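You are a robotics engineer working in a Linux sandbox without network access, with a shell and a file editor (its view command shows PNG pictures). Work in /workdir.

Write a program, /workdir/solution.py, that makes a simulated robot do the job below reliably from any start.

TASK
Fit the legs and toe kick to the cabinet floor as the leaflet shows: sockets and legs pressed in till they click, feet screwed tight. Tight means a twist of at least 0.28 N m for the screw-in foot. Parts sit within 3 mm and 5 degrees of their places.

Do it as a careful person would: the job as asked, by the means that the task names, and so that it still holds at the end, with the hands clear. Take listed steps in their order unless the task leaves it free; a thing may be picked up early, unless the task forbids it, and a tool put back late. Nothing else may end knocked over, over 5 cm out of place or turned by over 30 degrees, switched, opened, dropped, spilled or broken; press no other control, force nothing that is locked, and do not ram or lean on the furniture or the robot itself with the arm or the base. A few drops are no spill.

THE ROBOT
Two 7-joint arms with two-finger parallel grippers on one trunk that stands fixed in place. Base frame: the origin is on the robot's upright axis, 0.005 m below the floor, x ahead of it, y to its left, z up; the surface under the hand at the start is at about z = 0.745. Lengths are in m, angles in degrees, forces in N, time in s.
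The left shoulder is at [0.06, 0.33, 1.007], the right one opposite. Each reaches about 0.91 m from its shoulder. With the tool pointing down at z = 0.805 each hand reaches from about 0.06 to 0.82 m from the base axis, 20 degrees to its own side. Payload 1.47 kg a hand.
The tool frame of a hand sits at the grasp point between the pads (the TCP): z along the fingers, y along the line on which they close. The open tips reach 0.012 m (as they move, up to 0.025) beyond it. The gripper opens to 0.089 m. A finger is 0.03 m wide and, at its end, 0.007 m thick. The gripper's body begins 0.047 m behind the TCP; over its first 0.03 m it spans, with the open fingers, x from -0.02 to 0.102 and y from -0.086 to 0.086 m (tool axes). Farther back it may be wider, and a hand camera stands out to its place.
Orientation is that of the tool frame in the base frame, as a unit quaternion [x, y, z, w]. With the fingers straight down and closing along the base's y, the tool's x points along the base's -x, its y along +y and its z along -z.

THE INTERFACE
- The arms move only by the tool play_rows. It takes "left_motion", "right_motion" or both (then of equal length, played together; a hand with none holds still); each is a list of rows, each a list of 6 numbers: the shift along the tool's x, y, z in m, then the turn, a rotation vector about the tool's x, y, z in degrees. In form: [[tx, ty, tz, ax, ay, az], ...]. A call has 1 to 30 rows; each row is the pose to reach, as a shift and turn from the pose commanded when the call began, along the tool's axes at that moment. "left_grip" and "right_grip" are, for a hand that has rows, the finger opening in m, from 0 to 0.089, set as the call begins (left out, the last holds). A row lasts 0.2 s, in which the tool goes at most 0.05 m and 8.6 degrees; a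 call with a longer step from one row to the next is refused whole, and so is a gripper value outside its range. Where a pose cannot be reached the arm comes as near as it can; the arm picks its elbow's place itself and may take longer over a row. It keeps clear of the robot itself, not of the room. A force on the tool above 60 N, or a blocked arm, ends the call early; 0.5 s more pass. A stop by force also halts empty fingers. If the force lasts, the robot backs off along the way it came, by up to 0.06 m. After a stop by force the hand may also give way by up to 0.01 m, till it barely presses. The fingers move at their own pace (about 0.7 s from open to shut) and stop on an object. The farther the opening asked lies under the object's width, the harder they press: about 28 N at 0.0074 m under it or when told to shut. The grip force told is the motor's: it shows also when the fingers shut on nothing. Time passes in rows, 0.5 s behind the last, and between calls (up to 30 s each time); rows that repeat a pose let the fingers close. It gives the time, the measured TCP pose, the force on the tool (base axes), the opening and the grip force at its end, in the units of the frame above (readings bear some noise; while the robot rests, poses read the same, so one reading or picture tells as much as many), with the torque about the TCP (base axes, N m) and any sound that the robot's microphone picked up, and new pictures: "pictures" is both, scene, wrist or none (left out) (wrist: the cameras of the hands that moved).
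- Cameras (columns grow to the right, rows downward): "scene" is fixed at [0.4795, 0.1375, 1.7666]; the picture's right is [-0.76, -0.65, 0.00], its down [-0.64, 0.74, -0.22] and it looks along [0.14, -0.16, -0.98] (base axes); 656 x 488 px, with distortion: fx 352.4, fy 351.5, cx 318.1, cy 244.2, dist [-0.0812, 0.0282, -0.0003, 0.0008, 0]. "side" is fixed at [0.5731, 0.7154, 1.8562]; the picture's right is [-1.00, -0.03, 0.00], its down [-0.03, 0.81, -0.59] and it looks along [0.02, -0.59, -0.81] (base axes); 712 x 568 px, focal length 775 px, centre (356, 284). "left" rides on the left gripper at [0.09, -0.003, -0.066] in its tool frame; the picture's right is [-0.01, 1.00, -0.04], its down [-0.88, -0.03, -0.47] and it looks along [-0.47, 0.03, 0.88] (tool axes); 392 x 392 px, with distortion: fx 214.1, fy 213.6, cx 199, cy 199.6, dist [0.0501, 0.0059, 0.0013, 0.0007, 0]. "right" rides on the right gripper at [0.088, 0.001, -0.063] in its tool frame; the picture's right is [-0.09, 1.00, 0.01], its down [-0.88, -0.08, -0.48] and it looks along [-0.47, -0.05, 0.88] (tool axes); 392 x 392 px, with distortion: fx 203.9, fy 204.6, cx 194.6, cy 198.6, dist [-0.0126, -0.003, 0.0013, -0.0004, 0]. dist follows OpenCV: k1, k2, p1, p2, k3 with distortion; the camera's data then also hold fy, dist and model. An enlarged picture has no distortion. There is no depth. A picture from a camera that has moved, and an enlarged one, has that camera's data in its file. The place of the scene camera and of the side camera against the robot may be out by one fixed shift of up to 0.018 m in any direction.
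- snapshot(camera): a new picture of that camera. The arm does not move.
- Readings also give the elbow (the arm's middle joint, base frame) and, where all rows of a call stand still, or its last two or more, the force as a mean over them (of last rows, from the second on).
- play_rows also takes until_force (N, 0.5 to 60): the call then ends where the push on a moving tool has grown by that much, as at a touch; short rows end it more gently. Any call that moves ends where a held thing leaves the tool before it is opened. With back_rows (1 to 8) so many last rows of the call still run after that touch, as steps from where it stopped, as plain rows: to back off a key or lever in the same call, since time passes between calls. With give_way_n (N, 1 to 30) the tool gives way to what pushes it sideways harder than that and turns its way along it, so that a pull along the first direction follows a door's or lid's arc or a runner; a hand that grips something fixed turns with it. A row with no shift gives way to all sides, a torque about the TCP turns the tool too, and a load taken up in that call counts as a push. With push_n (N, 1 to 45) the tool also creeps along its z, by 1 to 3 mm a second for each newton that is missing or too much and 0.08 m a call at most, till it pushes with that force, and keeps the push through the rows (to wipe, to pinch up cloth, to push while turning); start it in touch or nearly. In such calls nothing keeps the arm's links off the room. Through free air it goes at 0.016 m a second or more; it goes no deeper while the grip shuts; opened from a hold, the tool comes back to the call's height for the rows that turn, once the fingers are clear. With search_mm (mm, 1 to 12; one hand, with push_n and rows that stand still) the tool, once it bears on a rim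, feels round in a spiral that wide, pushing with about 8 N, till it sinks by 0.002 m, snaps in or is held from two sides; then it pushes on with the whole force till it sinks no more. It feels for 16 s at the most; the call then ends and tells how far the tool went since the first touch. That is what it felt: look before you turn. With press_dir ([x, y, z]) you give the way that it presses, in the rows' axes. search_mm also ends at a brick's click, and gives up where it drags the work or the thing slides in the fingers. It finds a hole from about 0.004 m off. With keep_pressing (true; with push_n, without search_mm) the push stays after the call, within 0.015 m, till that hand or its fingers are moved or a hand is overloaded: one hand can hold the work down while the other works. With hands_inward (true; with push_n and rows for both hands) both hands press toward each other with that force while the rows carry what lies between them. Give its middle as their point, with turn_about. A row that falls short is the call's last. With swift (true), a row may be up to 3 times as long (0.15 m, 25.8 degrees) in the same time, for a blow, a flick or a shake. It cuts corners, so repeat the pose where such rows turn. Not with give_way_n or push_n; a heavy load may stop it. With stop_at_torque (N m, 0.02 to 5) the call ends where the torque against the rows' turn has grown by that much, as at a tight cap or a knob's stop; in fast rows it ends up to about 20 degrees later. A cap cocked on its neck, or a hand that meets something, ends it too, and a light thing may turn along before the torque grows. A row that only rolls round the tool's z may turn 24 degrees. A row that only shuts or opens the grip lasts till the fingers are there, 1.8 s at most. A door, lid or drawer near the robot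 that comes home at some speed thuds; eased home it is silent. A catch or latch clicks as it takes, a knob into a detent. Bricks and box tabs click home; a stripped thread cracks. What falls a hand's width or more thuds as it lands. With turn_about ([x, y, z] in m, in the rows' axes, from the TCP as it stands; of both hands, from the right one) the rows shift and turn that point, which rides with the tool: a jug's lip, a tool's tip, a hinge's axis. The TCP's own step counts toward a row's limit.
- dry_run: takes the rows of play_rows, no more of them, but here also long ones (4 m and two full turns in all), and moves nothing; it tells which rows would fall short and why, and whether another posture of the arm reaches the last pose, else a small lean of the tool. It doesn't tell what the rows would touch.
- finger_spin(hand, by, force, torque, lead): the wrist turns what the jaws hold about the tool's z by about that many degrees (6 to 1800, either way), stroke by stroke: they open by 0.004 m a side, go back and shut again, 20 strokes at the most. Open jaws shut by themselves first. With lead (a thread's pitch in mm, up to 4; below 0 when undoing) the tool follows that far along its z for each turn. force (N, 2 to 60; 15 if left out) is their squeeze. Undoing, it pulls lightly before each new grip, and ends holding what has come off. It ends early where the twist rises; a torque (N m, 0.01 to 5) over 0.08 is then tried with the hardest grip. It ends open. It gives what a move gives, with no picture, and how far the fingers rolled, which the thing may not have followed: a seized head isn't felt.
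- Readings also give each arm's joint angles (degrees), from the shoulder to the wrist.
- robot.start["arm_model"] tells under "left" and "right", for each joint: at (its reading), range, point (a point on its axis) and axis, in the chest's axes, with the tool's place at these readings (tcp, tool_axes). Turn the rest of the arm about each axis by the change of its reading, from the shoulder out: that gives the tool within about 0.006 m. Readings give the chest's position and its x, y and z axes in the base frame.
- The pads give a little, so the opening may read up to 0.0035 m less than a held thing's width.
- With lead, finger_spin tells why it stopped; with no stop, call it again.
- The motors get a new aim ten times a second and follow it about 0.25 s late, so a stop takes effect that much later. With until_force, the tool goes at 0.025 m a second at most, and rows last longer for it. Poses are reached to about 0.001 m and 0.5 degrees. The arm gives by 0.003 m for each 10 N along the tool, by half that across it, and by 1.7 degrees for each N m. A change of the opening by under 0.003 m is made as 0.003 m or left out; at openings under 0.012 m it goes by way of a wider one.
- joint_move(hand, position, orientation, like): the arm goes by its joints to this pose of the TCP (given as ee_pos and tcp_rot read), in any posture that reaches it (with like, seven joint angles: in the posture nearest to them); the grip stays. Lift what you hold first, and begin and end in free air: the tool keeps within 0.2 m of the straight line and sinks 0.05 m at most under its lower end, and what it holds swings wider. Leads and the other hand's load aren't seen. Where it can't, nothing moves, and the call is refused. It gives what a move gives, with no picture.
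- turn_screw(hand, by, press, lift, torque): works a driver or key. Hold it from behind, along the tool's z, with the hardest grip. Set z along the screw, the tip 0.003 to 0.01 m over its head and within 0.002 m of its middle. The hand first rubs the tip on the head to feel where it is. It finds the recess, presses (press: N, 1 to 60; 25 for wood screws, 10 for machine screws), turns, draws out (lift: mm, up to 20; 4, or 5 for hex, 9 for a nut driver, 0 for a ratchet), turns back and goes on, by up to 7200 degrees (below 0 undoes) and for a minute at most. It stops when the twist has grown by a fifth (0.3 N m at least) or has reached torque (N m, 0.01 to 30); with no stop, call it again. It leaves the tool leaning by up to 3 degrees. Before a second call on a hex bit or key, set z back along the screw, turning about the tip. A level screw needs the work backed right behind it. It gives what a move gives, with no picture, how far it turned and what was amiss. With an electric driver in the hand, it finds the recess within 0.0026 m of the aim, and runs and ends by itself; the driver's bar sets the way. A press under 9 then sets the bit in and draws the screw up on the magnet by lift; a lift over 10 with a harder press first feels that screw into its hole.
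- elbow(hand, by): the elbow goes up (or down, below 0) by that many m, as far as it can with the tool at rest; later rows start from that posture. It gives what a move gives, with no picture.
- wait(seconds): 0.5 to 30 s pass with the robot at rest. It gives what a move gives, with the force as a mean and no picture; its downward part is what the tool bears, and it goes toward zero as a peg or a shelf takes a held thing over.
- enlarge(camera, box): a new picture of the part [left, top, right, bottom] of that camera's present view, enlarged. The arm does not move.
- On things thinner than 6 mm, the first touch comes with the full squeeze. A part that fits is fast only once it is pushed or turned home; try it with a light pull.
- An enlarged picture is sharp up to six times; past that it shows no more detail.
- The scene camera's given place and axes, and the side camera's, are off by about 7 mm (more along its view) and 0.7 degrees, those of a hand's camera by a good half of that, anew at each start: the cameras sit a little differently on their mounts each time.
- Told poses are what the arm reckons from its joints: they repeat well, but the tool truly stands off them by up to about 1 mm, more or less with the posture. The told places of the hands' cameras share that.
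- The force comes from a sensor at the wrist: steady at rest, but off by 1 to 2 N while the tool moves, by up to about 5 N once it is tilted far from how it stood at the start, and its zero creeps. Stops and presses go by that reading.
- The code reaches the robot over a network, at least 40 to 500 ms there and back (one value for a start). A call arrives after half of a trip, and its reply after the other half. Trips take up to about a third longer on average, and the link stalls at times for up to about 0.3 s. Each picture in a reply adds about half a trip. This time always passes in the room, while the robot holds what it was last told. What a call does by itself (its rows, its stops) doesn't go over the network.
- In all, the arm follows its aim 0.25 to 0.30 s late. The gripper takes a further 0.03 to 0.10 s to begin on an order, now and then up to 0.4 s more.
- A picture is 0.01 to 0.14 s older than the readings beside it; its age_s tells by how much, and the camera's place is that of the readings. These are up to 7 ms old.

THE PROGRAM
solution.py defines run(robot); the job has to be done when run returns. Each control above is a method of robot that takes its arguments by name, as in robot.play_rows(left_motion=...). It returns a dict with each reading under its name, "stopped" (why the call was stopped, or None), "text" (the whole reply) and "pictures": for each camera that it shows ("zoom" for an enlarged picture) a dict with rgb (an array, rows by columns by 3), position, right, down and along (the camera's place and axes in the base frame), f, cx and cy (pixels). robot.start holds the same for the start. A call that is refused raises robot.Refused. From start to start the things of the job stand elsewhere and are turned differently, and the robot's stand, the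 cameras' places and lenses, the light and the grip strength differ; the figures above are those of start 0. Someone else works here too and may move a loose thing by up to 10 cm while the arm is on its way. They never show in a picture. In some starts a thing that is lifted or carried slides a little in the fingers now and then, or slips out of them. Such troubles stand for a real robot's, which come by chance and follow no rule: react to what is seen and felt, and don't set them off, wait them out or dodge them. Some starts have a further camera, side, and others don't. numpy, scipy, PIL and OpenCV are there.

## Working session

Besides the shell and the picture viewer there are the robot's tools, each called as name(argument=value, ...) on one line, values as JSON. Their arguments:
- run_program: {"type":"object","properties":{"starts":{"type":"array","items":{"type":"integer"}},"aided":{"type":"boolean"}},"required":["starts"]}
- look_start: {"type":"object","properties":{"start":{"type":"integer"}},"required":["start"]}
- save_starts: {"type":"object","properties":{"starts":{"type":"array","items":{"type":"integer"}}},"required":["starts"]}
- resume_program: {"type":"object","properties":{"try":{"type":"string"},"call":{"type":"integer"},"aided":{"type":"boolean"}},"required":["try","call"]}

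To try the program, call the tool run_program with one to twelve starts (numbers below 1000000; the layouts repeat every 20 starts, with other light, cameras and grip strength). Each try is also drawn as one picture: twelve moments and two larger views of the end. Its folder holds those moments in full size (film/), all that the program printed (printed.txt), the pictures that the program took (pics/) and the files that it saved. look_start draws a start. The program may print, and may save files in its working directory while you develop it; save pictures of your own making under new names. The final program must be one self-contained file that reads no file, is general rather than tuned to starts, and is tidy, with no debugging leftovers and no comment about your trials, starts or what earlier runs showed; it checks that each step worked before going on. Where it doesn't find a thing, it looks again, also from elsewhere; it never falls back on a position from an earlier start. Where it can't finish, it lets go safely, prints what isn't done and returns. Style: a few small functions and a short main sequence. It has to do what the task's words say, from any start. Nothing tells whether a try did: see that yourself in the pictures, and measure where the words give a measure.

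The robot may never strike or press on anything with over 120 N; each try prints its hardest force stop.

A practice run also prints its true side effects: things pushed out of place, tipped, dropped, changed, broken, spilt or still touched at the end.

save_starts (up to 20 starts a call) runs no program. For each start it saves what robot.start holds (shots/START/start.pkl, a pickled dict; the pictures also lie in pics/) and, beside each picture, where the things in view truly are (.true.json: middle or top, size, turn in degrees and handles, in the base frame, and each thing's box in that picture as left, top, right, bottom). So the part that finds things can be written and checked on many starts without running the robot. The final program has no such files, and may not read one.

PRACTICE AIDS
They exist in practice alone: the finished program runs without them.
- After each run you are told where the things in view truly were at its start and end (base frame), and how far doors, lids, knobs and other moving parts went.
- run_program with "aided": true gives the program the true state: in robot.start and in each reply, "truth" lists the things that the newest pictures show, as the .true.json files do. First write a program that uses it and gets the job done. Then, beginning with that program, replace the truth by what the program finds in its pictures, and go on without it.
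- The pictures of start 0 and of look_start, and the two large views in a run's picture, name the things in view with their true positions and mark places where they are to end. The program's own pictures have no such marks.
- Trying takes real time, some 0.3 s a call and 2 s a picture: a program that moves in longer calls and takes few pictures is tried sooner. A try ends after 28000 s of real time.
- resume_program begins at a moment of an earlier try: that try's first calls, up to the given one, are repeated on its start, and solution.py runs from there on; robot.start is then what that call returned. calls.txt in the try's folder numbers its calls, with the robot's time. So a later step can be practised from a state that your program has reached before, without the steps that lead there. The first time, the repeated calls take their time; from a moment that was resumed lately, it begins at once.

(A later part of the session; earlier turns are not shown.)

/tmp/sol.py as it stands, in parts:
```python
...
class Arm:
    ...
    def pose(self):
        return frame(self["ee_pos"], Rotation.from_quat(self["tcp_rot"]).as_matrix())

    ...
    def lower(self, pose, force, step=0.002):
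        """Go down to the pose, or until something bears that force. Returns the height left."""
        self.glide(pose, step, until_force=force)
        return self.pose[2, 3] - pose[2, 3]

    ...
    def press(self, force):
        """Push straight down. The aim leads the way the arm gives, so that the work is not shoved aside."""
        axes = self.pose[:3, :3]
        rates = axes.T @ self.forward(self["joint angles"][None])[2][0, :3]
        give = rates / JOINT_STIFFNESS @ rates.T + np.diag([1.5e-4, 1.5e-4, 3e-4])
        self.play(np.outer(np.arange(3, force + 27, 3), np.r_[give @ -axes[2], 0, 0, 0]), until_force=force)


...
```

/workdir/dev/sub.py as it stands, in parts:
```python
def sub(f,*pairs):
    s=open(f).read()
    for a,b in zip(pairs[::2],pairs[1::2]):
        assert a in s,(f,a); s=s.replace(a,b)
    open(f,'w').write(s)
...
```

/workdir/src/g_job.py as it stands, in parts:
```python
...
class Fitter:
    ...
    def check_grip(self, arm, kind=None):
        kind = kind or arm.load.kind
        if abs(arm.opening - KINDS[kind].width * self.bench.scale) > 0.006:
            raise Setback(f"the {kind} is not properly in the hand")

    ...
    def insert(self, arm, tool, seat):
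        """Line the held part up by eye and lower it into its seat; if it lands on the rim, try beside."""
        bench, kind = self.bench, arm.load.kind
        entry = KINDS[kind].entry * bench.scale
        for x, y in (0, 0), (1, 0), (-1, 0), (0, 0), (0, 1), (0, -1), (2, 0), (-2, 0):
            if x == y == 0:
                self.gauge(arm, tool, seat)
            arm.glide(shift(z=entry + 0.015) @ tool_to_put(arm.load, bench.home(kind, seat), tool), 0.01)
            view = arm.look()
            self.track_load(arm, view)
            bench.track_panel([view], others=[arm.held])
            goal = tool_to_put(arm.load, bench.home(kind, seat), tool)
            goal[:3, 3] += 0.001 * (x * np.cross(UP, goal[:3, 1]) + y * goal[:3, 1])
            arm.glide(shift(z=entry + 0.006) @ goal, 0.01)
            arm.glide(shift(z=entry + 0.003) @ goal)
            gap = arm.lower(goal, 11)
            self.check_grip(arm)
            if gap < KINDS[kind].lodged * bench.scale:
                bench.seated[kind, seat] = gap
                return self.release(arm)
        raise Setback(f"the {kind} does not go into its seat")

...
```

```bash
cd /workdir && python3 - <<'EOF'
import sys; sys.path[:0]=['dev']
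from sub import sub
sub('src/g_job.py','''            gap = arm.lower(goal, 11)
            self.check_grip(arm)
''','''            gap = arm.lower(goal, 11)
            if kind == "toe kick" and gap < entry / 2:  # its rings may bind on the legs
                arm.press(12)
                gap = arm.pose[2, 3] - goal[2, 3]
            self.check_grip(arm)
''')
EOF
cat src/a_geometry.py src/e_find.py; cat build.sh
```

```text
"""Fit the sockets, legs, toe kick and feet to the cabinet floor, in the leaflet's order.

The hand cameras are calibrated on the panel's holes. Parts are found by fitting the outlines of
simple solid models to the pictures, and every move is planned against the same models.
Poses are 4x4 matrices in the base frame, lengths in m, angles in degrees.
"""
from collections import namedtuple
from copy import copy
from dataclasses import dataclass, replace
from functools import cached_property, lru_cache, partial
from itertools import permutations, product
from operator import itemgetter

import cv2
import numpy as np
from numpy.linalg import inv as inverse
from scipy import ndimage
from scipy.optimize import least_squares
from scipy.spatial.transform import Rotation

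UP = np.array([0.0, 0.0, 1.0])
OPEN = 0.089


class Setback(Exception):
    """A step went wrong, so the robot has to look again and plan anew."""


# ---------------------------------------------------------------- poses and shapes

def frame(position=(0, 0, 0), axes=np.eye(3)):
    pose = np.zeros(axes.shape[:-2] + (4, 4))
    pose[..., :3, :3], pose[..., :3, 3], pose[..., 3, 3] = axes, position, 1
    return pose


def shift(x=0.0, y=0.0, z=0.0):
    return frame((x, y, z))


def turn(x=0.0, y=0.0, z=0.0):
    return frame(axes=cv2.Rodrigues(np.radians([x, y, z]))[0])


def about(point, rotation):
    return shift(*point) @ turn(*rotation) @ shift(*-point)


def apply(pose, points):
    return points @ pose[:3, :3].T + pose[:3, 3]


def as_row(pose):
    return np.r_[pose[:3, 3], Rotation.from_matrix(pose[:3, :3]).as_rotvec(degrees=True)]


def from_row(row):
    return shift(*row[:3]) @ turn(*row[3:])


def helix(angles, pitch):
    """The rows that follow a thread along the tool's z."""
    return np.outer(angles, [0, 0, pitch / 360, 0, 0, 1])


def length(vectors):
    return np.linalg.norm(vectors, axis=-1)


def angle(a, b):
    return np.degrees(np.arccos(np.clip(a @ b, -1, 1)))


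class Solid:
    """An upright prism with rounded corners. `bevel` (inward, upward) narrows its lower end.

    One without height is a dark mark on an upper face.
    """

    def __init__(self, half, heights, corner=0.0, at=(0, 0), bevel=(0, 0), white=False):
        self.middle = np.r_[at, np.mean(heights)]
        self.half = np.r_[half, (heights[1] - heights[0]) / 2]
        self.corner, self.white, self.mark = corner, white, heights[0] == heights[1]
        around = np.radians(np.arange(5, 360, 10) if corner else np.arange(45, 360, 90))
        spokes = np.c_[np.cos(around), np.sin(around)]
        rings = {(heights[0], bevel[0]), (heights[0] + bevel[1], 0), (heights[1], 0)}
        self.corners = np.vstack([
            np.c_[at + np.sign(spokes) * (self.half[:2] - corner) + spokes * (corner - inset), np.full(len(around), z)]
            for z, inset in sorted(rings)])

    def scaled(self, factor):
        other = copy(self)
        other.middle, other.half = self.middle * factor, self.half * factor
        other.corner, other.corners = self.corner * factor, self.corners * factor
        return other

    @cached_property
    def points(self):
        """The corners, and a coarse grid that fills the solid."""
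        ticks = [np.linspace(-half, half, int(half / 0.01) + 2) for half in self.half]
        grid = self.middle + np.array(list(product(*ticks)))
        return np.vstack([grid[self.distance(grid) < 1e-6], self.corners[::3]])

    def distance(self, points):
        over = np.abs(points - self.middle) - self.half + [self.corner, self.corner, 0]
        aside = length(np.maximum(over[:, :2], 0)) - self.corner
        return np.hypot(np.maximum(aside, 0), np.maximum(over[:, 2], 0))

    def face(self, direction):
        """The corners of the face that looks most nearly in that direction."""
        axis = np.abs(direction).argmax()
        return self.corners[(self.corners - self.middle)[:, axis] * direction[axis] > 0]

    def cone(self, eye, corners):
        """The corners on the outline seen from `eye`, and the outward normals of the sight planes between them."""
        rays = corners - eye
        ahead = np.clip(eye, self.middle - self.half, self.middle + self.half) - eye + 1e-9
        across = np.linalg.svd(ahead[None])[2][1:]
        flat = rays @ across.T / (rays @ ahead / length(ahead))[:, None]
        rim = rays[cv2.convexHull(np.float32(flat), returnPoints=False)[:, 0]]
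        normals = np.cross(rim, np.roll(rim, -1, axis=0))
        normals *= (-np.sign(normals @ rays.mean(axis=0)) / (length(normals) + 1e-15))[:, None]
        return rim + eye, normals


def rod(radius, heights, **details):
    return Solid((radius, radius), heights, radius, **details)


@dataclass(eq=False)
class Thing:
    """Solids that move together."""

    kind: str
    solids: list
    pose: np.ndarray

    def at(self, pose):
        return replace(self, pose=pose)

    @property
    def points(self):
        return apply(self.pose, np.vstack([solid.points for solid in self.solids]))

    @property
    def middle(self):
        return apply(self.pose, self.solids[0].middle)

    @property
    def bottom(self):
        return self.points[:, 2].min()

    @property
    def tilt(self):
        return angle(self.pose[:3, 2], UP)

    def distance(self, points):
        local = apply(inverse(self.pose), points)
        return np.min([solid.distance(local) for solid in self.solids], axis=0)

    def covers(self, spot, margin=1e-6):
        """Whether the spot is within the margin of the thing, seen from above."""
        return self.distance(np.r_[spot[:2], self.middle[2]] + np.outer(np.arange(-20, 21) * 0.003, UP)).min() < margin

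    def cones(self, eye, white_tops=False):
        local = apply(inverse(self.pose), eye)
        for solid in self.solids:
            corners = solid.face(self.pose[2, :3]) if white_tops and solid.white else solid.corners
            rim, normals = solid.cone(local, corners)
            yield apply(self.pose, rim), normals @ self.pose[:3, :3].T, solid


def fingertip(opening):
    """How far the fingertips reach beyond the TCP."""
    return np.sqrt(0.055 ** 2 - (opening / 2 - 0.007) ** 2) - 0.029


@lru_cache(maxsize=None)
def hand_solids(opening):
    """Fingers, knuckles, body, wrist, camera and the box opposite it, in the tool frame."""
    tip, pad = fingertip(opening), opening / 2
    steps = ((0.004, 0.014, 0.0), (0.0065, 0.036, 0.014), (0.013, 0.06, 0.036), (0.021, 0.11, 0.055))
    fingers = [Solid((0.016, half), (tip - back, tip - front), at=(0, side * (pad + half)))
               for side in (-1, 1) for half, back, front in steps]
    return fingers + [Solid((0.02, 0.066 + 0.23 * opening), (-0.1, -0.047)), Solid((0.038, 0.06), (-0.16, -0.08), 0.02),
                      rod(0.06, (-0.3, -0.15)), Solid((0.026, 0.024), (-0.11, -0.05), at=(0.097, 0)),
                      Solid((0.012, 0.025), (-0.15, -0.076), at=(-0.044, 0))]


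def raised(tool, height):
    """The tool pose moved up by that height, but not along the line on which the fingers close."""
    upward = tool[2, :3] * [1, 0, 1]
    return tool @ shift(*upward * height / (upward @ upward))


def hand(pose, opening):
    return Thing("hand", hand_solids(round(opening, 3)), pose)




# ---------------------------------------------------------------- finding things

def dark_dots(view):
    darkness = 0.7 - np.exp(-cv2.morphologyEx(view.light, cv2.MORPH_BLACKHAT, np.ones((17, 17))))
    cores = cv2.dilate(np.uint8(darkness > 0.25), np.ones((3, 3))) & (darkness > 0)
    count, labels, boxes, _ = cv2.connectedComponentsWithStats(cores)
    dots = [label for label in range(1, count) if 6 < boxes[label, 4] < 200 and boxes[label, 2:4].max() < 17]
    return np.reshape(ndimage.center_of_mass(darkness, labels, dots), (-1, 2))[:, ::-1]


def find_panel(view, level):
    """The bare panel's rough pose and scale from the pattern of its holes, or None."""
    spots, pattern = view.on_level(dark_dots(view), level) @ [1, 1j, 0], HOLES @ [1, 1j, 0]
    matches = [(0.3, None)]
    for first, last in permutations(spots, 2):
        stretch = (last - first) / (pattern[-1] - pattern[0])
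        middle, scale = first - stretch * pattern[0], abs(stretch)
        if 0.8 < scale < 1.25 and (np.abs(middle + stretch * pattern[:, None] - spots).min(axis=1) < 0.004).sum() >= 6:
            pose = shift(middle.real, middle.imag, level) @ turn(z=np.angle(stretch, deg=True))
            matches.append((fit([view], [model("panel", scale, pose)], np.zeros(6), reaches=[0.008])[1], (pose, scale)))
    return max(matches, key=itemgetter(0))[1]


def calibrate(sessions, pose, scale):
    """From each hand's views of the holes: the panel's pose and scale, and the corrections of the cameras' places."""
    shots = [(number, view, dark_dots(view), view.shows(apply(pose, HOLES * scale), view.fingers))
             for number, views in enumerate(sessions) for view in views]

    def unpack(values):
        own = values[2:].reshape(len(sessions), 9)
        panels = [pose @ shift(x, y, values[0]) @ turn(z=heading) for x, y, heading in own[:, :3]]
        return panels, scale + values[1], [from_row(row) for row in own[:, 3:]]

    def misses(values):
        (panels, size, corrections), found = unpack(values), []
        for number, view, dots, shown in shots:
            holes = view.project(apply(panels[number], HOLES[shown] * size), view.pose @ corrections[number])
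            found += [dots[length(dots - hole).argmin()] - hole for hole in holes if len(dots)]
        return np.ravel(found)

    values = np.zeros(2 + 9 * len(sessions))
    for tolerance in (6, 2, 0.4):
        values = least_squares(misses, values, loss="cauchy", f_scale=tolerance, x_scale="jac").x
    if np.mean(length(misses(values).reshape(-1, 2)) < 1) < 0.6:
        raise Setback("the views of the panel's holes disagree")
    panels, size, corrections = unpack(values)
    return panels[0], size, corrections


CELL = 0.003
GRID = np.moveaxis(np.mgrid[0.1:1.05:CELL, -0.75:0.75:CELL], 0, -1)


def from_above(views, layer, z, hiding=(), unseen=0):
    """What the views show on average at each cell of the grid, taken at this height."""
    points = np.dstack([GRID, np.full(GRID.shape[:2], z)])
    seen, total = np.zeros((2, *GRID.shape[:2]))
    for view in views:
        shown = length(points - view.eye) < 1.7 * (view.eye[2] - z)
        shown[shown] = view.shows(points[shown], view.blinds(hiding))
        seen += shown
        total += shown * view.read(getattr(view, layer), view.project(points))
    return np.where(seen, total / np.maximum(seen, 1), unseen)


def blobs(chart, least):
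    """Where the chart has a blob of about a part's size, the clearest first."""
    contrast = ndimage.gaussian_filter(chart, 0.014 / CELL) - ndimage.gaussian_filter(chart, 0.035 / CELL)
    peaks = (contrast == ndimage.maximum_filter(contrast, 9)) & (contrast > least)
    return GRID[peaks][np.argsort(-contrast[peaks])]


def best_views(views, point, count=4):
    shown = [view for view in views if view.shows(point[None], view.fingers)[0]]
    return sorted(shown, key=lambda view: length((view.eye - point)[:2]))[:count]


def resting(thing, spot, level):
    """The thing moved so that it is centred on the spot and its lowest point is at the level."""
    return thing.at(shift(*(spot - thing.middle[:2]), level - thing.bottom) @ thing.pose)


def find_white(views, thing, headings, allowed):
    """Find the panel or the toe kick by its white upper face: on an allowed cell, turned by one of the headings."""
    corners, matches = apply(thing.pose, thing.solids[0].face(thing.pose[2, :3])), []
    middle, sides = corners.mean(axis=0), np.c_[thing.pose[:3, 0], np.cross(UP, thing.pose[:3, 0])]
    chart = np.float32(from_above(views, "white", middle[2]))
    offsets = np.moveaxis(np.mgrid[-80:81, -80:81], 0, -1) * CELL
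    for heading in headings:
        beyond = (np.abs(offsets @ turn(z=heading)[:2, :3] @ sides) - np.ptp(corners @ sides, axis=0) / 2).max(axis=2)
        face, border = beyond < 0, np.abs(beyond - 0.01) < 0.01
        match = cv2.filter2D(chart, -1, face / face.sum() - border / border.sum()) * allowed
        move = shift(*GRID.reshape(-1, 2)[match.argmax()]) @ turn(z=heading) @ shift(*-middle[:2])
        matches.append((thing.at(move @ thing.pose), match.max()))
    return max(matches, key=itemgetter(1))[0]


def toe_kick_guesses(views, scale, table, allowed, others):
    """Where the toe kick may be: upright on its board, toppled onto its rings, or anyhow with its rings in sight."""
    for tilt, level in (0, table + BOARD_THICKNESS * scale), (60, table):
        guess = find_white(views, resting(model("toe kick", scale, turn(x=tilt)), 0, level), range(0, 180, 2), allowed)
        yield from (guess.at(about(guess.middle, heading * UP) @ guess.pose) for heading in (0, 180))
    ring = SHAPES["toe kick"][-1].middle * scale
    for first, last in permutations(blobs(from_above(views, "grey", table + 0.045, others) * allowed, 0.04), 2):
        if abs(length(last - first) / 2 - ring[0]) < 0.01:
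            heading = np.angle((last - first) @ [1, 1j], deg=True)
            for tilt, height in (25, 0.03), (25, 0.05), (-20, 0.06), (-70, 0.06):
                middle = shift(*(first + last) / 2, table + height) @ turn(z=heading) @ turn(x=tilt)
                yield model("toe kick", scale, middle @ shift(z=-ring[2]))


def find_toe_kick(views, scale, table, allowed, others):
    """The toe kick, and how well it fits."""
    matches = []
    for guess in toe_kick_guesses(views, scale, table, allowed, others):
        fallen = int(guess.tilt > 1)
        slack = [0.005, 0.005, 0.003, 5, 2, 2] if fallen else [0.005, 0.005, 0.001, 0, 0, 2]
        part, share = fit(best_views(views, guess.middle), [guess], slack, guess.pose[:3, :3], others,
                          reaches=(0.015, 0.01) * fallen + (0.008, 0.005, 0.003))
        matches.append((part, share - 0.1 * fallen))
        if len(matches) > 1 and max(share for _, share in matches) > 0.6:
            break
    return max(matches, key=itemgetter(1))


def nest_level(part):
    """The height below which the part may be hidden in a hole."""
    upright = part.tilt < 8 or part.kind == "leg" and part.tilt > 172
    return (part.bottom + {"socket": 0.008, "toe kick": -0.002}.get(part.kind, 0.016)) * upright


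def greyness(views, part, others):
    """How much of the part looks grey, where nothing hides it."""
    core = part.middle + 0.7 * (part.points - part.middle)
    shown = np.array([view.shows(core, view.blinds(others)) for view in views], bool)
    grey = np.array([view.read(view.neutral, view.project(core)[None])[0] for view in views])
    return grey[shown].sum() / max(shown.sum() + 0.1 * len(core), len(core))


def identify(views, spot, scale, ground, lift, others):
    """The small part that fits best at this spot, about `lift` above the ground, and how well it fits."""
    views, matches = best_views(views, np.r_[spot, ground + lift + 0.027]), []
    for kind, tilt, headings, doubt in RESTS:
        guesses = [resting(model(kind, scale, turn(z=heading) @ turn(*tilt)), spot, ground + lift)
                   for heading in headings]
        adjust = partial(fit, views, others=others, above=nest_level(guesses[0]) - 0.003)
        rough = [adjust([guess], [0.01, 0.01, 0.003, 0, 0, 15], reaches=(0.013, 0.008, 0.005)) for guess in guesses]
        guess = max(rough, key=itemgetter(1))[0]
        for slide, rocking in [(0, 0), (0, 2)] + [(-0.011, 0), (0.011, 0)] * (kind == "leg"):
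            part, share = adjust([guess.at(guess.pose @ shift(z=slide))], [0.01, 0.01, 0.003, rocking, rocking, 15],
                                 reaches=(0.006, 0.004, 0.002))
            sunk = part.bottom < ground - 0.006
            matches.append((part, share * greyness(views, part, others) - doubt - 0.025 * rocking - sunk))
    return max(matches, key=itemgetter(1))


def bore_evidence(view, leg):
    """Above 0 if the leg seems open at its model's upper end, below 0 if at the lower. A closed end looks even."""
    facing = (view.eye - leg.middle) @ leg.pose[:3, 2] / length(view.eye - leg.middle)
    if abs(facing) < 0.45:
        return 0.0
    end, tube = np.sign(facing), leg.solids[0]
    upper = [(x, y, end) for x, y in product(np.linspace(-1, 1, 21), repeat=2) if np.hypot(x, y) < 0.91 and x > 0.15]
    slips = np.array(list(product([0], range(-2, 3), range(-5, 6))))[:, None] * 0.001
    pixels = view.project(apply(squared_up(leg).pose, tube.middle + upper * tube.half + slips))
    unevenness = view.read(cv2.GaussianBlur(view.light, (0, 0), 1.5), pixels).std(axis=1).min()
    return end * np.log(unevenness / 0.09 + 1e-3)


def sheets(views, panel):
    """The cells with something wide that is neither wood nor the panel: the leaflet, and the floor."""
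    neutral = ndimage.gaussian_filter(from_above(views, "neutral", panel.pose[2, 3], unseen=1), 2) > 0.4
    cells = np.c_[GRID.reshape(-1, 2), np.full(neutral.size, panel.pose[2, 3])]
    neutral &= panel.distance(cells).reshape(neutral.shape) > 0.01
    wide = cv2.morphologyEx(np.pad(np.uint8(neutral), 50, constant_values=1), cv2.MORPH_OPEN, disc(0.07))
    return cv2.morphologyEx(wide, cv2.MORPH_CLOSE, disc(0.07))[50:-50, 50:-50] > 0


def disc(radius):
    return cv2.getStructuringElement(cv2.MORPH_ELLIPSE, (2 * round(radius / CELL) + 1,) * 2)


def cell_of(points):
    cells = np.clip(np.rint((points[..., :2] - GRID[0, 0]) / CELL).astype(int), 0, np.array(GRID.shape[:2]) - 1)
    return cells[..., 0], cells[..., 1]
#!/bin/sh
cd /workdir; if [ "$1" = final ]; then cat src/*.py > solution.py; else cat src/*.py dev/hook.py > solution.py; fi
n=$(ls runs | tail -1 | cut -c1-3 | sed 's/^0*//'); cat src/*.py dev/hook.py > builds/$(printf %03d $((n+1))).py
python3 -c "import ast;ast.parse(open('solution.py').read())"
```

```bash
cd /workdir && ./build.sh final && cp solution.py builds/final_030.py && rm -rf src_030 && cp -r src src_030 && python3 -m pyflakes solution.py 2>&1 | head; grep -n "hook\|pickle\|open(" solution.py | head
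```

```text
python3.13: No module named pyflakes
```

run_program(starts=[120,121,122,123,124,125,126,127,128,129,130,131])

```text
start 120: the program ran to its end; ended at 897 s after 509 calls; force stops 0; side effects: none; picture: runs/030_start120/film.png
truly, at the start (base frame, m): cabinet floor panel middle [0.521, -0.009, 0.754], turned 180.0 degrees; toe kick middle [0.723, -0.021, 0.81], turned -98.0 degrees; leg socket middle [0.565, 0.294, 0.775], turned 86.0 degrees; leg socket middle [0.557, 0.187, 0.775], turned 86.0 degrees; leg socket middle [0.473, 0.3, 0.775], turned 86.0 degrees; leg socket middle [0.465, 0.194, 0.775], turned 86.0 degrees; cabinet leg middle [0.581, -0.273, 0.789], turned -148.0 degrees; cabinet leg middle [0.572, -0.364, 0.789], turned 157.0 degrees; cabinet leg middle [0.7, -0.273, 0.785], turned -85.0 degrees; cabinet leg middle [0.79, -0.346, 0.762], turned -152.0 degrees; screw-in foot middle [0.421, -0.256, 0.77], turned -57.0 degrees; screw-in foot middle [0.411, -0.347, 0.77], turned 114.0 degrees; screw-in foot middle [0.51, -0.265, 0.77], turned 157.0 degrees; screw-in foot middle [0.509, -0.443, 0.764], turned 48.0 degrees; leg parts board middle [0.515, -0.312, 0.756], turned -96.0 degrees; leg socket parts board middle [0.515, 0.244, 0.756], turned -94.0 degrees
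truly, at the end (base frame, m): cabinet floor panel middle [0.52, -0.004, 0.754], turned 176.0 degrees; toe kick middle [0.517, -0.058, 0.806], turned 176.0 degrees; leg socket middle [0.607, -0.051, 0.771], turned -4.0 degrees; leg socket middle [0.427, -0.038, 0.771], turned 176.0 degrees; leg socket middle [0.436, 0.085, 0.771], turned 176.0 degrees; leg socket middle [0.616, 0.072, 0.771], turned -4.0 degrees; cabinet leg middle [0.436, 0.085, 0.807], turned -108.0 degrees; cabinet leg middle [0.607, -0.051, 0.807], turned -170.0 degrees; cabinet leg middle [0.616, 0.072, 0.807], turned -58.0 degrees; cabinet leg middle [0.427, -0.038, 0.807], turned 25.0 degrees; screw-in foot middle [0.436, 0.085, 0.85], turned 158.0 degrees; screw-in foot middle [0.427, -0.038, 0.85], turned -20.0 degrees; screw-in foot middle [0.607, -0.051, 0.85], turned 8.0 degrees; screw-in foot middle [0.616, 0.072, 0.85], turned -69.0 degrees; leg parts board middle [0.515, -0.312, 0.756], turned -96.0 degrees
All parts are fitted.

start 121: the program ran to its end; ended at 1021 s after 587 calls; force stops 0; side effects: none; picture: runs/030_start121/film.png
truly, at the start (base frame, m): cabinet floor panel middle [0.361, 0.011, 0.755], turned -178.0 degrees; toe kick middle [0.563, 0.045, 0.812], turned -82.0 degrees; leg socket middle [0.422, 0.376, 0.777], turned 94.0 degrees; leg socket middle [0.461, 0.224, 0.777], turned -131.0 degrees; leg socket middle [0.33, 0.369, 0.777], turned 94.0 degrees; leg socket middle [0.25, 0.26, 0.764], turned 26.0 degrees; cabinet leg middle [0.46, -0.203, 0.79], turned -62.0 degrees; cabinet leg middle [0.366, -0.419, 0.764], turned 51.0 degrees; cabinet leg middle [0.519, -0.362, 0.764], turned -12.0 degrees; cabinet leg middle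 [0.583, -0.184, 0.764], turned 76.0 degrees; screw-in foot middle [0.298, -0.205, 0.772], turned -82.0 degrees; screw-in foot middle [0.299, -0.297, 0.772], turned 118.0 degrees; screw-in foot middle [0.388, -0.204, 0.772], turned -45.0 degrees; screw-in foot middle [0.39, -0.296, 0.772], turned 93.0 degrees; toe kick parts board middle [0.578, 0.047, 0.765], turned -82.0 degrees; leg parts board middle [0.399, -0.25, 0.757], turned -89.0 degrees
truly, at the end (base frame, m): cabinet floor panel middle [0.371, 0.018, 0.755], turned 177.0 degrees; toe kick middle [0.368, -0.037, 0.808], turned 178.0 degrees; leg socket middle [0.279, -0.019, 0.773], turned -3.0 degrees; leg socket middle [0.459, -0.028, 0.773], turned 177.0 degrees; leg socket middle [0.285, 0.104, 0.773], turned 177.0 degrees; leg socket middle [0.465, 0.095, 0.773], turned -3.0 degrees; cabinet leg middle [0.285, 0.104, 0.809], turned -18.0 degrees; cabinet leg middle [0.459, -0.028, 0.809], turned 103.0 degrees; cabinet leg middle [0.279, -0.019, 0.809], turned -17.0 degrees; cabinet leg middle [0.465, 0.095, 0.809], turned -156.0 degrees; screw-in foot middle [0.285, 0.104, 0.852], turned -14.0 degrees; screw-in foot middle [0.459, -0.028, 0.852], turned -170.0 degrees; screw-in foot middle [0.279, -0.019, 0.852], turned -3.0 degrees; screw-in foot middle [0.465, 0.095, 0.852], turned 175.0 degrees; leg socket parts board middle [0.38, 0.319, 0.757], turned -86.0 degrees; yellow cloth middle [0.568, 0.613, 0.769], its own corners [[0.468, 0.554, 0.747], [0.567, 0.588, 0.747], [0.691, 0.699, 0.747], [0.552, 0.552, 0.747]], 25% lying open
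All parts are fitted.

start 122: the program ran to its end; ended at 1190 s after 586 calls; force stops 0; side effects: none; picture: runs/030_start122/film.png
truly, at the start (base frame, m): cabinet floor panel middle [0.389, -0.017, 0.758], turned -103.0 degrees; toe kick middle [0.584, -0.042, 0.809], turned -92.0 degrees; leg socket middle [0.426, 0.318, 0.777], turned 94.0 degrees; leg socket middle [0.433, 0.22, 0.777], turned 94.0 degrees; leg socket middle [0.342, 0.312, 0.777], turned 94.0 degrees; leg socket middle [0.349, 0.214, 0.777], turned 94.0 degrees; cabinet leg middle [0.478, -0.486, 0.765], turned 153.0 degrees; cabinet leg middle [0.384, -0.477, 0.765], turned 104.0 degrees; cabinet leg middle [0.631, -0.304, 0.765], turned -36.0 degrees; cabinet leg middle [0.589, -0.408, 0.765], turned 87.0 degrees; screw-in foot middle [0.324, -0.279, 0.773], turned 126.0 degrees; screw-in foot middle [0.325, -0.364, 0.773], turned 139.0 degrees; screw-in foot middle [0.405, -0.213, 0.767], turned -119.0 degrees; screw-in foot middle [0.407, -0.363, 0.773], turned 2.0 degrees; leg parts board middle [0.416, -0.321, 0.76], turned -90.0 degrees; toe kick parts board middle [0.599, -0.042, 0.766], turned -92.0 degrees
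truly, at the end (base frame, m): cabinet floor panel middle [0.384, -0.018, 0.758], turned -103.0 degrees; toe kick middle [0.432, -0.03, 0.805], turned -103.0 degrees; leg socket middle [0.292, -0.081, 0.774], turned 77.0 degrees; leg socket middle [0.33, 0.079, 0.774], turned 76.0 degrees; leg socket middle [0.44, 0.053, 0.774], turned 77.0 degrees; leg socket middle [0.402, -0.107, 0.774], turned 77.0 degrees; cabinet leg middle [0.402, -0.107, 0.807], turned 43.0 degrees; cabinet leg middle [0.44, 0.053, 0.807], turned -44.0 degrees; cabinet leg middle [0.292, -0.081, 0.807], turned 62.0 degrees; cabinet leg middle [0.33, 0.079, 0.807], turned 31.0 degrees; screw-in foot middle [0.44, 0.053, 0.846], turned -134.0 degrees; screw-in foot middle [0.33, 0.079, 0.846], turned 94.0 degrees; screw-in foot middle [0.402, -0.107, 0.846], turned 87.0 degrees; screw-in foot middle [0.292, -0.081, 0.846], turned 141.0 degrees; leg parts board middle [0.416, -0.321, 0.76], turned -90.0 degrees; yellow cloth middle [0.591, 0.54, 0.772], its own corners [[0.491, 0.482, 0.75], [0.59, 0.515, 0.75], [0.715, 0.626, 0.75], [0.574, 0.479, 0.75]], 25% lying open
Setback: stopped in row 3 (right hand): the held thing left the tool; the commanded pose is now the measured one
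All parts are fitted.

start 123: the program ran to its end; ended at 1333 s after 592 calls; force stops 0; side effects: none; picture: runs/030_start123/film.png
truly, at the start (base frame, m): cabinet floor panel middle [0.441, 0.01, 0.739], turned -92.0 degrees; toe kick middle [0.653, -0.017, 0.795], turned 81.0 degrees; leg socket middle [0.508, 0.345, 0.76], turned 104.0 degrees; leg socket middle [0.534, 0.244, 0.76], turned 104.0 degrees; leg socket middle [0.421, 0.323, 0.76], turned 104.0 degrees; leg socket middle [0.371, 0.212, 0.748], turned 90.0 degrees; cabinet leg middle [0.535, -0.252, 0.773], turned 130.0 degrees; cabinet leg middle [0.46, -0.445, 0.747], turned 168.0 degrees; cabinet leg middle [0.691, -0.394, 0.747], turned 84.0 degrees; cabinet leg middle [0.599, -0.34, 0.773], turned 164.0 degrees; screw-in foot middle [0.376, -0.258, 0.755], turned -47.0 degrees; screw-in foot middle [0.38, -0.349, 0.755], turned -61.0 degrees; screw-in foot middle [0.464, -0.255, 0.755], turned -61.0 degrees; screw-in foot middle [0.532, -0.413, 0.749], turned -11.0 degrees; leg parts board middle [0.476, -0.299, 0.741], turned -88.0 degrees; leg socket parts board middle [0.477, 0.284, 0.741], turned -76.0 degrees
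truly, at the end (base frame, m): cabinet floor panel middle [0.436, 0.014, 0.739], turned -93.0 degrees; toe kick middle [0.49, 0.011, 0.791], turned -93.0 degrees; leg socket middle [0.472, -0.076, 0.756], turned 87.0 degrees; leg socket middle [0.48, 0.1, 0.756], turned 87.0 degrees; leg socket middle [0.352, -0.07, 0.757], turned 87.0 degrees; leg socket middle [0.36, 0.106, 0.757], turned 88.0 degrees; cabinet leg middle [0.36, 0.106, 0.792], turned 177.0 degrees; cabinet leg middle [0.472, -0.076, 0.792], turned 67.0 degrees; cabinet leg middle [0.352, -0.07, 0.792], turned 42.0 degrees; cabinet leg middle [0.48, 0.1, 0.792], turned -152.0 degrees; screw-in foot middle [0.36, 0.106, 0.834], turned 164.0 degrees; screw-in foot middle [0.352, -0.07, 0.834], turned -142.0 degrees; screw-in foot middle [0.472, -0.076, 0.834], turned -176.0 degrees; screw-in foot middle [0.48, 0.1, 0.834], turned -85.0 degrees; leg parts board middle [0.476, -0.3, 0.741], turned -88.0 degrees
Setback: the socket is not properly in the hand
All parts are fitted.

start 124: the program ran to its end; ended at 1194 s after 617 calls; force stops 0; side effects: none; picture: runs/030_start124/film.png
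truly, at the start (base frame, m): cabinet floor panel middle [0.414, -0.026, 0.74], turned -89.0 degrees; toe kick middle [0.634, 0.011, 0.794], turned 87.0 degrees; leg socket middle [0.446, 0.328, 0.761], turned 94.0 degrees; leg socket middle [0.453, 0.228, 0.761], turned 94.0 degrees; leg socket middle [0.359, 0.322, 0.761], turned 94.0 degrees; leg socket middle [0.366, 0.222, 0.761], turned 94.0 degrees; cabinet leg middle [0.486, -0.196, 0.748], turned 15.0 degrees; cabinet leg middle [0.511, -0.352, 0.773], turned 0.0 degrees; cabinet leg middle [0.622, -0.43, 0.748], turned -28.0 degrees; cabinet leg middle [0.667, -0.306, 0.748], turned -158.0 degrees; screw-in foot middle [0.357, -0.266, 0.756], turned -13.0 degrees; screw-in foot middle [0.358, -0.353, 0.756], turned -156.0 degrees; screw-in foot middle [0.442, -0.265, 0.756], turned -73.0 degrees; screw-in foot middle [0.487, -0.465, 0.75], turned -165.0 degrees; leg parts board middle [0.452, -0.309, 0.742], turned -89.0 degrees; toe kick parts board middle [0.643, 0.007, 0.749], turned -93.0 degrees
truly, at the end (base frame, m): cabinet floor panel middle [0.407, -0.02, 0.74], turned -92.0 degrees; toe kick middle [0.458, -0.021, 0.79], turned -92.0 degrees; leg socket middle [0.326, -0.101, 0.757], turned 88.0 degrees; leg socket middle [0.333, 0.069, 0.757], turned 88.0 degrees; leg socket middle [0.449, 0.064, 0.757], turned 88.0 degrees; leg socket middle [0.442, -0.106, 0.757], turned 88.0 degrees; cabinet leg middle [0.326, -0.101, 0.791], turned 65.0 degrees; cabinet leg middle [0.333, 0.069, 0.791], turned 65.0 degrees; cabinet leg middle [0.442, -0.106, 0.791], turned 68.0 degrees; cabinet leg middle [0.449, 0.064, 0.791], turned -46.0 degrees; screw-in foot middle [0.449, 0.064, 0.832], turned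 -77.0 degrees; screw-in foot middle [0.326, -0.101, 0.832], turned 176.0 degrees; screw-in foot middle [0.442, -0.106, 0.832], turned -131.0 degrees; screw-in foot middle [0.333, 0.069, 0.832], turned -163.0 degrees; leg parts board middle [0.452, -0.308, 0.742], turned -89.0 degrees; leg socket parts board middle [0.406, 0.275, 0.742], turned -86.0 degrees
Setback: the foot has slid in the fingers and may be askew
All parts are fitted.

start 125: the program ran to its end; ended at 977 s after 507 calls; force stops 0; side effects: none; picture: runs/030_start125/film.png
truly, at the start (base frame, m): cabinet floor panel middle [0.49, -0.028, 0.74], turned -86.0 degrees; toe kick middle [0.715, -0.002, 0.796], turned -94.0 degrees; leg socket middle [0.568, 0.336, 0.762], turned 97.0 degrees; leg socket middle [0.581, 0.23, 0.762], turned 97.0 degrees; leg socket middle [0.476, 0.325, 0.762], turned 97.0 degrees; leg socket middle [0.489, 0.219, 0.762], turned 97.0 degrees; cabinet leg middle [0.56, -0.464, 0.748], turned 50.0 degrees; cabinet leg middle [0.64, -0.338, 0.775], turned 153.0 degrees; cabinet leg middle [0.802, -0.247, 0.748], turned -72.0 degrees; cabinet leg middle [0.662, -0.415, 0.771], turned 24.0 degrees; screw-in foot middle [0.474, -0.253, 0.756], turned 77.0 degrees; screw-in foot middle [0.478, -0.345, 0.756], turned 44.0 degrees; screw-in foot middle [0.565, -0.249, 0.756], turned -74.0 degrees; screw-in foot middle [0.569, -0.341, 0.756], turned 105.0 degrees; leg parts board middle [0.577, -0.294, 0.742], turned -87.0 degrees; toe kick parts board middle [0.73, -0.003, 0.749], turned -94.0 degrees
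truly, at the end (base frame, m): cabinet floor panel middle [0.487, -0.024, 0.74], turned -87.0 degrees; toe kick middle [0.54, -0.022, 0.792], turned -87.0 degrees; leg socket middle [0.409, -0.119, 0.758], turned 93.0 degrees; leg socket middle [0.532, -0.112, 0.758], turned 93.0 degrees; leg socket middle [0.523, 0.068, 0.758], turned 93.0 degrees; leg socket middle [0.4, 0.062, 0.758], turned 93.0 degrees; cabinet leg middle [0.409, -0.119, 0.794], turned 24.0 degrees; cabinet leg middle [0.4, 0.062, 0.794], turned -152.0 degrees; cabinet leg middle [0.532, -0.112, 0.794], turned -38.0 degrees; cabinet leg middle [0.523, 0.068, 0.794], turned 72.0 degrees; screw-in foot middle [0.4, 0.062, 0.837], turned 21.0 degrees; screw-in foot middle [0.532, -0.112, 0.837], turned -133.0 degrees; screw-in foot middle [0.409, -0.119, 0.837], turned 92.0 degrees; screw-in foot middle [0.523, 0.068, 0.837], turned -62.0 degrees
All parts are fitted.

start 126: the program ran to its end; ended at 1280 s after 604 calls; force stops 0; side effects: none; picture: runs/030_start126/film.png
truly, at the start (base frame, m): cabinet floor panel middle [0.475, -0.044, 0.757], turned -83.0 degrees; toe kick middle [0.663, 0.0, 0.815], turned -84.0 degrees; leg socket middle [0.501, 0.366, 0.779], turned 96.0 degrees; leg socket middle [0.512, 0.257, 0.779], turned 96.0 degrees; leg socket middle [0.406, 0.357, 0.779], turned 96.0 degrees; leg socket middle [0.417, 0.247, 0.779], turned 96.0 degrees; cabinet leg middle [0.516, -0.436, 0.765], turned -166.0 degrees; cabinet leg middle [0.615, -0.425, 0.765], turned 83.0 degrees; cabinet leg middle [0.802, -0.233, 0.765], turned 82.0 degrees; cabinet leg middle [0.794, -0.34, 0.765], turned -113.0 degrees; screw-in foot middle [0.427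, -0.255, 0.773], turned 115.0 degrees; screw-in foot middle [0.435, -0.35, 0.773], turned 88.0 degrees; screw-in foot middle [0.519, -0.248, 0.773], turned 133.0 degrees; screw-in foot middle [0.527, -0.342, 0.773], turned 131.0 degrees; toe kick parts board middle [0.679, 0.002, 0.766], turned -84.0 degrees; leg parts board middle [0.534, -0.294, 0.759], turned -85.0 degrees
truly, at the end (base frame, m): cabinet floor panel middle [0.474, -0.04, 0.757], turned -85.0 degrees; toe kick middle [0.53, -0.035, 0.81], turned -85.0 degrees; leg socket middle [0.398, -0.14, 0.775], turned 95.0 degrees; leg socket middle [0.524, -0.129, 0.775], turned 96.0 degrees; leg socket middle [0.381, 0.045, 0.775], turned 95.0 degrees; leg socket middle [0.507, 0.056, 0.775], turned 95.0 degrees; cabinet leg middle [0.398, -0.14, 0.812], turned 36.0 degrees; cabinet leg middle [0.381, 0.045, 0.812], turned 50.0 degrees; cabinet leg middle [0.507, 0.056, 0.812], turned -56.0 degrees; cabinet leg middle [0.524, -0.129, 0.812], turned 51.0 degrees; screw-in foot middle [0.381, 0.045, 0.856], turned 71.0 degrees; screw-in foot middle [0.524, -0.129, 0.856], turned 42.0 degrees; screw-in foot middle [0.398, -0.14, 0.856], turned 92.0 degrees; screw-in foot middle [0.507, 0.056, 0.856], turned 99.0 degrees; leg socket parts board middle [0.459, 0.307, 0.759], turned -84.0 degrees; yellow cloth middle [0.643, 0.578, 0.77], its own corners [[0.547, 0.512, 0.748], [0.643, 0.553, 0.748], [0.759, 0.673, 0.748], [0.63, 0.516, 0.748]], 25% lying open
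Setback: the seat is not where it was
Setback: stopped in row 1 (right hand): the held thing left the tool; the commanded pose is now the measured one
All parts are fitted.

start 127: the program ran to its end; ended at 1197 s after 520 calls; force stops 0; side effects: none; picture: runs/030_start127/film.png
truly, at the start (base frame, m): cabinet floor panel middle [0.473, 0.076, 0.751], turned 11.0 degrees; toe kick middle [0.701, 0.105, 0.809], turned -77.0 degrees; leg socket middle [0.518, 0.43, 0.773], turned 93.0 degrees; leg socket middle [0.523, 0.32, 0.773], turned 93.0 degrees; leg socket middle [0.423, 0.425, 0.773], turned 93.0 degrees; leg socket middle [0.428, 0.316, 0.773], turned 93.0 degrees; cabinet leg middle [0.594, -0.147, 0.787], turned -173.0 degrees; cabinet leg middle [0.602, -0.241, 0.787], turned 162.0 degrees; cabinet leg middle [0.767, -0.165, 0.76], turned 70.0 degrees; cabinet leg middle [0.665, -0.235, 0.787], turned 110.0 degrees; screw-in foot middle [0.428, -0.162, 0.768], turned -18.0 degrees; screw-in foot middle [0.437, -0.256, 0.768], turned -26.0 degrees; screw-in foot middle [0.52, -0.153, 0.768], turned -130.0 degrees; screw-in foot middle [0.584, -0.334, 0.762], turned 174.0 degrees; leg socket parts board middle [0.473, 0.373, 0.753], turned -87.0 degrees; leg parts board middle [0.535, -0.199, 0.753], turned -85.0 degrees
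truly, at the end (base frame, m): cabinet floor panel middle [0.467, 0.082, 0.751], turned 8.0 degrees; toe kick middle [0.46, 0.138, 0.805], turned 8.0 degrees; leg socket middle [0.37, 0.112, 0.769], turned 8.0 degrees; leg socket middle [0.57, 0.011, 0.769], turned -173.0 degrees; leg socket middle [0.553, 0.136, 0.769], turned 7.0 degrees; leg socket middle [0.386, -0.013, 0.769], turned -172.0 degrees; cabinet leg middle [0.553, 0.136, 0.806], turned -154.0 degrees; cabinet leg middle [0.386, -0.013, 0.806], turned -162.0 degrees; cabinet leg middle [0.37, 0.112, 0.806], turned -46.0 degrees; cabinet leg middle [0.57, 0.011, 0.806], turned 133.0 degrees; screw-in foot middle [0.57, 0.011, 0.85], turned 56.0 degrees; screw-in foot middle [0.37, 0.112, 0.85], turned 62.0 degrees; screw-in foot middle [0.553, 0.136, 0.85], turned -54.0 degrees; screw-in foot middle [0.386, -0.013, 0.85], turned -97.0 degrees; leg socket parts board middle [0.473, 0.373, 0.753], turned -87.0 degrees
All parts are fitted.

start 128: the program ran to its end; ended at 1453 s after 709 calls; force stops 0; side effects: none; picture: runs/030_start128/film.png
truly, at the start (base frame, m): cabinet floor panel middle [0.436, 0.032, 0.754], turned -97.0 degrees; toe kick middle [0.634, 0.004, 0.811], turned -93.0 degrees; leg socket middle [0.563, 0.34, 0.776], turned 66.0 degrees; leg socket middle [0.519, 0.241, 0.776], turned 66.0 degrees; leg socket middle [0.478, 0.378, 0.776], turned 66.0 degrees; leg socket middle [0.434, 0.28, 0.776], turned 66.0 degrees; cabinet leg middle [0.523, -0.236, 0.789], turned 24.0 degrees; cabinet leg middle [0.509, -0.329, 0.789], turned -6.0 degrees; cabinet leg middle [0.687, -0.29, 0.762], turned -172.0 degrees; cabinet leg middle [0.668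, -0.41, 0.762], turned 6.0 degrees; screw-in foot middle [0.36, -0.211, 0.771], turned -49.0 degrees; screw-in foot middle [0.346, -0.304, 0.771], turned -34.0 degrees; screw-in foot middle [0.451, -0.225, 0.771], turned 81.0 degrees; screw-in foot middle [0.506, -0.425, 0.764], turned 157.0 degrees; leg parts board middle [0.454, -0.273, 0.756], turned -99.0 degrees; toe kick parts board middle [0.65, 0.004, 0.763], turned -93.0 degrees
truly, at the end (base frame, m): cabinet floor panel middle [0.433, 0.036, 0.754], turned -97.0 degrees; toe kick middle [0.487, 0.029, 0.809], turned -97.0 degrees; leg socket middle [0.361, 0.137, 0.772], turned -96.0 degrees; leg socket middle [0.463, -0.06, 0.772], turned -97.0 degrees; leg socket middle [0.339, -0.045, 0.772], turned -97.0 degrees; leg socket middle [0.485, 0.122, 0.772], turned -97.0 degrees; cabinet leg middle [0.485, 0.122, 0.808], turned 58.0 degrees; cabinet leg middle [0.339, -0.045, 0.808], turned 29.0 degrees; cabinet leg middle [0.463, -0.06, 0.808], turned 38.0 degrees; cabinet leg middle [0.361, 0.137, 0.808], turned -131.0 degrees; screw-in foot middle [0.361, 0.137, 0.852], turned 101.0 degrees; screw-in foot middle [0.339, -0.045, 0.852], turned 58.0 degrees; screw-in foot middle [0.463, -0.06, 0.852], turned -136.0 degrees; screw-in foot middle [0.485, 0.122, 0.852], turned -14.0 degrees; leg socket parts board middle [0.499, 0.31, 0.756], turned -114.0 degrees; leg parts board middle [0.454, -0.273, 0.756], turned -99.0 degrees
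Setback: the leg is not where it was
Setback: no leg found that can be brought to a free seat
Setback: the foot has twisted in the hand
Setback: the foot has slid in the fingers and may be askew
All parts are fitted.

start 129: the program ran to its end; ended at 1026 s after 536 calls; force stops 0; side effects: none; picture: runs/030_start129/film.png
truly, at the start (base frame, m): cabinet floor panel middle [0.491, -0.044, 0.743], turned -103.0 degrees; toe kick middle [0.685, -0.109, 0.797], turned -96.0 degrees; leg socket middle [0.6, 0.257, 0.764], turned 71.0 degrees; leg socket middle [0.568, 0.16, 0.764], turned 71.0 degrees; leg socket middle [0.516, 0.285, 0.764], turned 71.0 degrees; leg socket middle [0.411, 0.18, 0.752], turned 71.0 degrees; cabinet leg middle [0.551, -0.318, 0.777], turned 90.0 degrees; cabinet leg middle [0.541, -0.407, 0.777], turned -58.0 degrees; cabinet leg middle [0.606, -0.525, 0.751], turned -68.0 degrees; cabinet leg middle [0.707, -0.362, 0.751], turned -38.0 degrees; screw-in foot middle [0.396, -0.3, 0.759], turned 65.0 degrees; screw-in foot middle [0.386, -0.389, 0.759], turned 150.0 degrees; screw-in foot middle [0.471, -0.24, 0.753], turned 4.0 degrees; screw-in foot middle [0.454, -0.487, 0.753], turned 133.0 degrees; leg socket parts board middle [0.542, 0.223, 0.745], turned -109.0 degrees; leg parts board middle [0.487, -0.356, 0.745], turned -97.0 degrees
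truly, at the end (base frame, m): cabinet floor panel middle [0.482, -0.04, 0.743], turned -108.0 degrees; toe kick middle [0.531, -0.056, 0.793], turned -107.0 degrees; leg socket middle [0.493, -0.135, 0.76], turned -108.0 degrees; leg socket middle [0.546, 0.03, 0.76], turned -108.0 degrees; leg socket middle [0.38, -0.098, 0.76], turned -109.0 degrees; leg socket middle [0.434, 0.067, 0.76], turned 72.0 degrees; cabinet leg middle [0.434, 0.067, 0.795], turned 136.0 degrees; cabinet leg middle [0.546, 0.03, 0.795], turned -19.0 degrees; cabinet leg middle [0.38, -0.098, 0.795], turned 36.0 degrees; cabinet leg middle [0.493, -0.135, 0.795], turned 21.0 degrees; screw-in foot middle [0.434, 0.067, 0.836], turned 54.0 degrees; screw-in foot middle [0.546, 0.03, 0.836], turned 129.0 degrees; screw-in foot middle [0.493, -0.135, 0.836], turned 85.0 degrees; screw-in foot middle [0.38, -0.098, 0.836], turned 131.0 degrees; leg parts board middle [0.487, -0.356, 0.745], turned -97.0 degrees
All parts are fitted.

start 130: the program ran to its end; ended at 1089 s after 514 calls; force stops 0; side effects: none; picture: runs/030_start130/film.png
truly, at the start (base frame, m): cabinet floor panel middle [0.491, -0.064, 0.749], turned -96.0 degrees; toe kick middle [0.694, -0.094, 0.801], turned -107.0 degrees; leg socket middle [0.612, 0.25, 0.769], turned 73.0 degrees; leg socket middle [0.583, 0.156, 0.769], turned 73.0 degrees; leg socket middle [0.42, 0.242, 0.757], turned 107.0 degrees; leg socket middle [0.501, 0.181, 0.769], turned 73.0 degrees; cabinet leg middle [0.554, -0.503, 0.756], turned 47.0 degrees; cabinet leg middle [0.54, -0.409, 0.781], turned 81.0 degrees; cabinet leg middle [0.592, -0.32, 0.781], turned 139.0 degrees; cabinet leg middle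 [0.655, -0.472, 0.756], turned -164.0 degrees; screw-in foot middle [0.385, -0.332, 0.764], turned 166.0 degrees; screw-in foot middle [0.39, -0.417, 0.764], turned -69.0 degrees; screw-in foot middle [0.466, -0.522, 0.758], turned 136.0 degrees; screw-in foot middle [0.473, -0.413, 0.764], turned 33.0 degrees; leg parts board middle [0.481, -0.369, 0.751], turned -87.0 degrees; leg socket parts board middle [0.557, 0.216, 0.751], turned -107.0 degrees
truly, at the end (base frame, m): cabinet floor panel middle [0.489, -0.063, 0.749], turned -102.0 degrees; toe kick middle [0.538, -0.073, 0.797], turned -102.0 degrees; leg socket middle [0.397, -0.129, 0.765], turned -102.0 degrees; leg socket middle [0.508, -0.153, 0.765], turned 78.0 degrees; leg socket middle [0.544, 0.011, 0.765], turned 78.0 degrees; leg socket middle [0.432, 0.035, 0.765], turned 78.0 degrees; cabinet leg middle [0.508, -0.153, 0.798], turned 9.0 degrees; cabinet leg middle [0.544, 0.011, 0.798], turned 128.0 degrees; cabinet leg middle [0.432, 0.035, 0.798], turned -180.0 degrees; cabinet leg middle [0.397, -0.129, 0.798], turned 33.0 degrees; screw-in foot middle [0.544, 0.011, 0.839], turned 143.0 degrees; screw-in foot middle [0.397, -0.129, 0.839], turned -82.0 degrees; screw-in foot middle [0.432, 0.035, 0.839], turned 141.0 degrees; screw-in foot middle [0.508, -0.153, 0.839], turned 4.0 degrees; leg parts board middle [0.48, -0.369, 0.751], turned -87.0 degrees
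All parts are fitted.

start 131: the program ran to its end; ended at 997 s after 514 calls; force stops 0; side effects: none; picture: runs/030_start131/film.png
truly, at the start (base frame, m): cabinet floor panel middle [0.445, 0.014, 0.749], turned -99.0 degrees; toe kick middle [0.657, 0.052, 0.802], turned -103.0 degrees; leg socket middle [0.537, 0.338, 0.769], turned 80.0 degrees; leg socket middle [0.519, 0.238, 0.769], turned 80.0 degrees; leg socket middle [0.372, 0.381, 0.757], turned 119.0 degrees; leg socket middle [0.433, 0.253, 0.769], turned 80.0 degrees; cabinet leg middle [0.533, -0.204, 0.782], turned 97.0 degrees; cabinet leg middle [0.519, -0.29, 0.782], turned -116.0 degrees; cabinet leg middle [0.712, -0.241, 0.756], turned -11.0 degrees; cabinet leg middle [0.683, -0.364, 0.756], turned -101.0 degrees; screw-in foot middle [0.381, -0.178, 0.764], turned 23.0 degrees; screw-in foot middle [0.367, -0.265, 0.764], turned 28.0 degrees; screw-in foot middle [0.466, -0.192, 0.764], turned 9.0 degrees; screw-in foot middle [0.517, -0.397, 0.758], turned 61.0 degrees; leg socket parts board middle [0.485, 0.296, 0.751], turned -100.0 degrees; leg parts board middle [0.468, -0.237, 0.751], turned -100.0 degrees
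truly, at the end (base frame, m): cabinet floor panel middle [0.442, 0.016, 0.749], turned -100.0 degrees; toe kick middle [0.493, 0.007, 0.798], turned -101.0 degrees; leg socket middle [0.35, -0.054, 0.765], turned -100.0 degrees; leg socket middle [0.465, -0.075, 0.765], turned 80.0 degrees; leg socket middle [0.381, 0.115, 0.765], turned 79.0 degrees; leg socket middle [0.496, 0.094, 0.765], turned 80.0 degrees; cabinet leg middle [0.381, 0.115, 0.799], turned 134.0 degrees; cabinet leg middle [0.496, 0.094, 0.799], turned -81.0 degrees; cabinet leg middle [0.465, -0.075, 0.799], turned 66.0 degrees; cabinet leg middle [0.35, -0.054, 0.799], turned 51.0 degrees; screw-in foot middle [0.496, 0.094, 0.84], turned 37.0 degrees; screw-in foot middle [0.381, 0.115, 0.84], turned 24.0 degrees; screw-in foot middle [0.35, -0.054, 0.84], turned 11.0 degrees; screw-in foot middle [0.465, -0.075, 0.84], turned 90.0 degrees; leg socket parts board middle [0.485, 0.296, 0.751], turned -100.0 degrees
All parts are fitted.
```

```bash
cd /workdir; head -3 runs/030_start128/calls.txt | cut -c1-400; grep -n -i "until_force.\{0,4\}12" runs/030_start128/calls.txt | cut -c1-300 | head; ls runs/030_start128/pics | wc -l; ls runs/030_start128/film
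```

```text
1 0.9 s play_rows
2 2.5 s play_rows
3 3.5 s play_rows
246
00_0s.png
01_41s.png
02_80s.png
03_154s.png
04_221s.png
05_314s.png
06_465s.png
07_641s.png
08_903s.png
09_1055s.png
10_1259s.png
11_1453s.png
```

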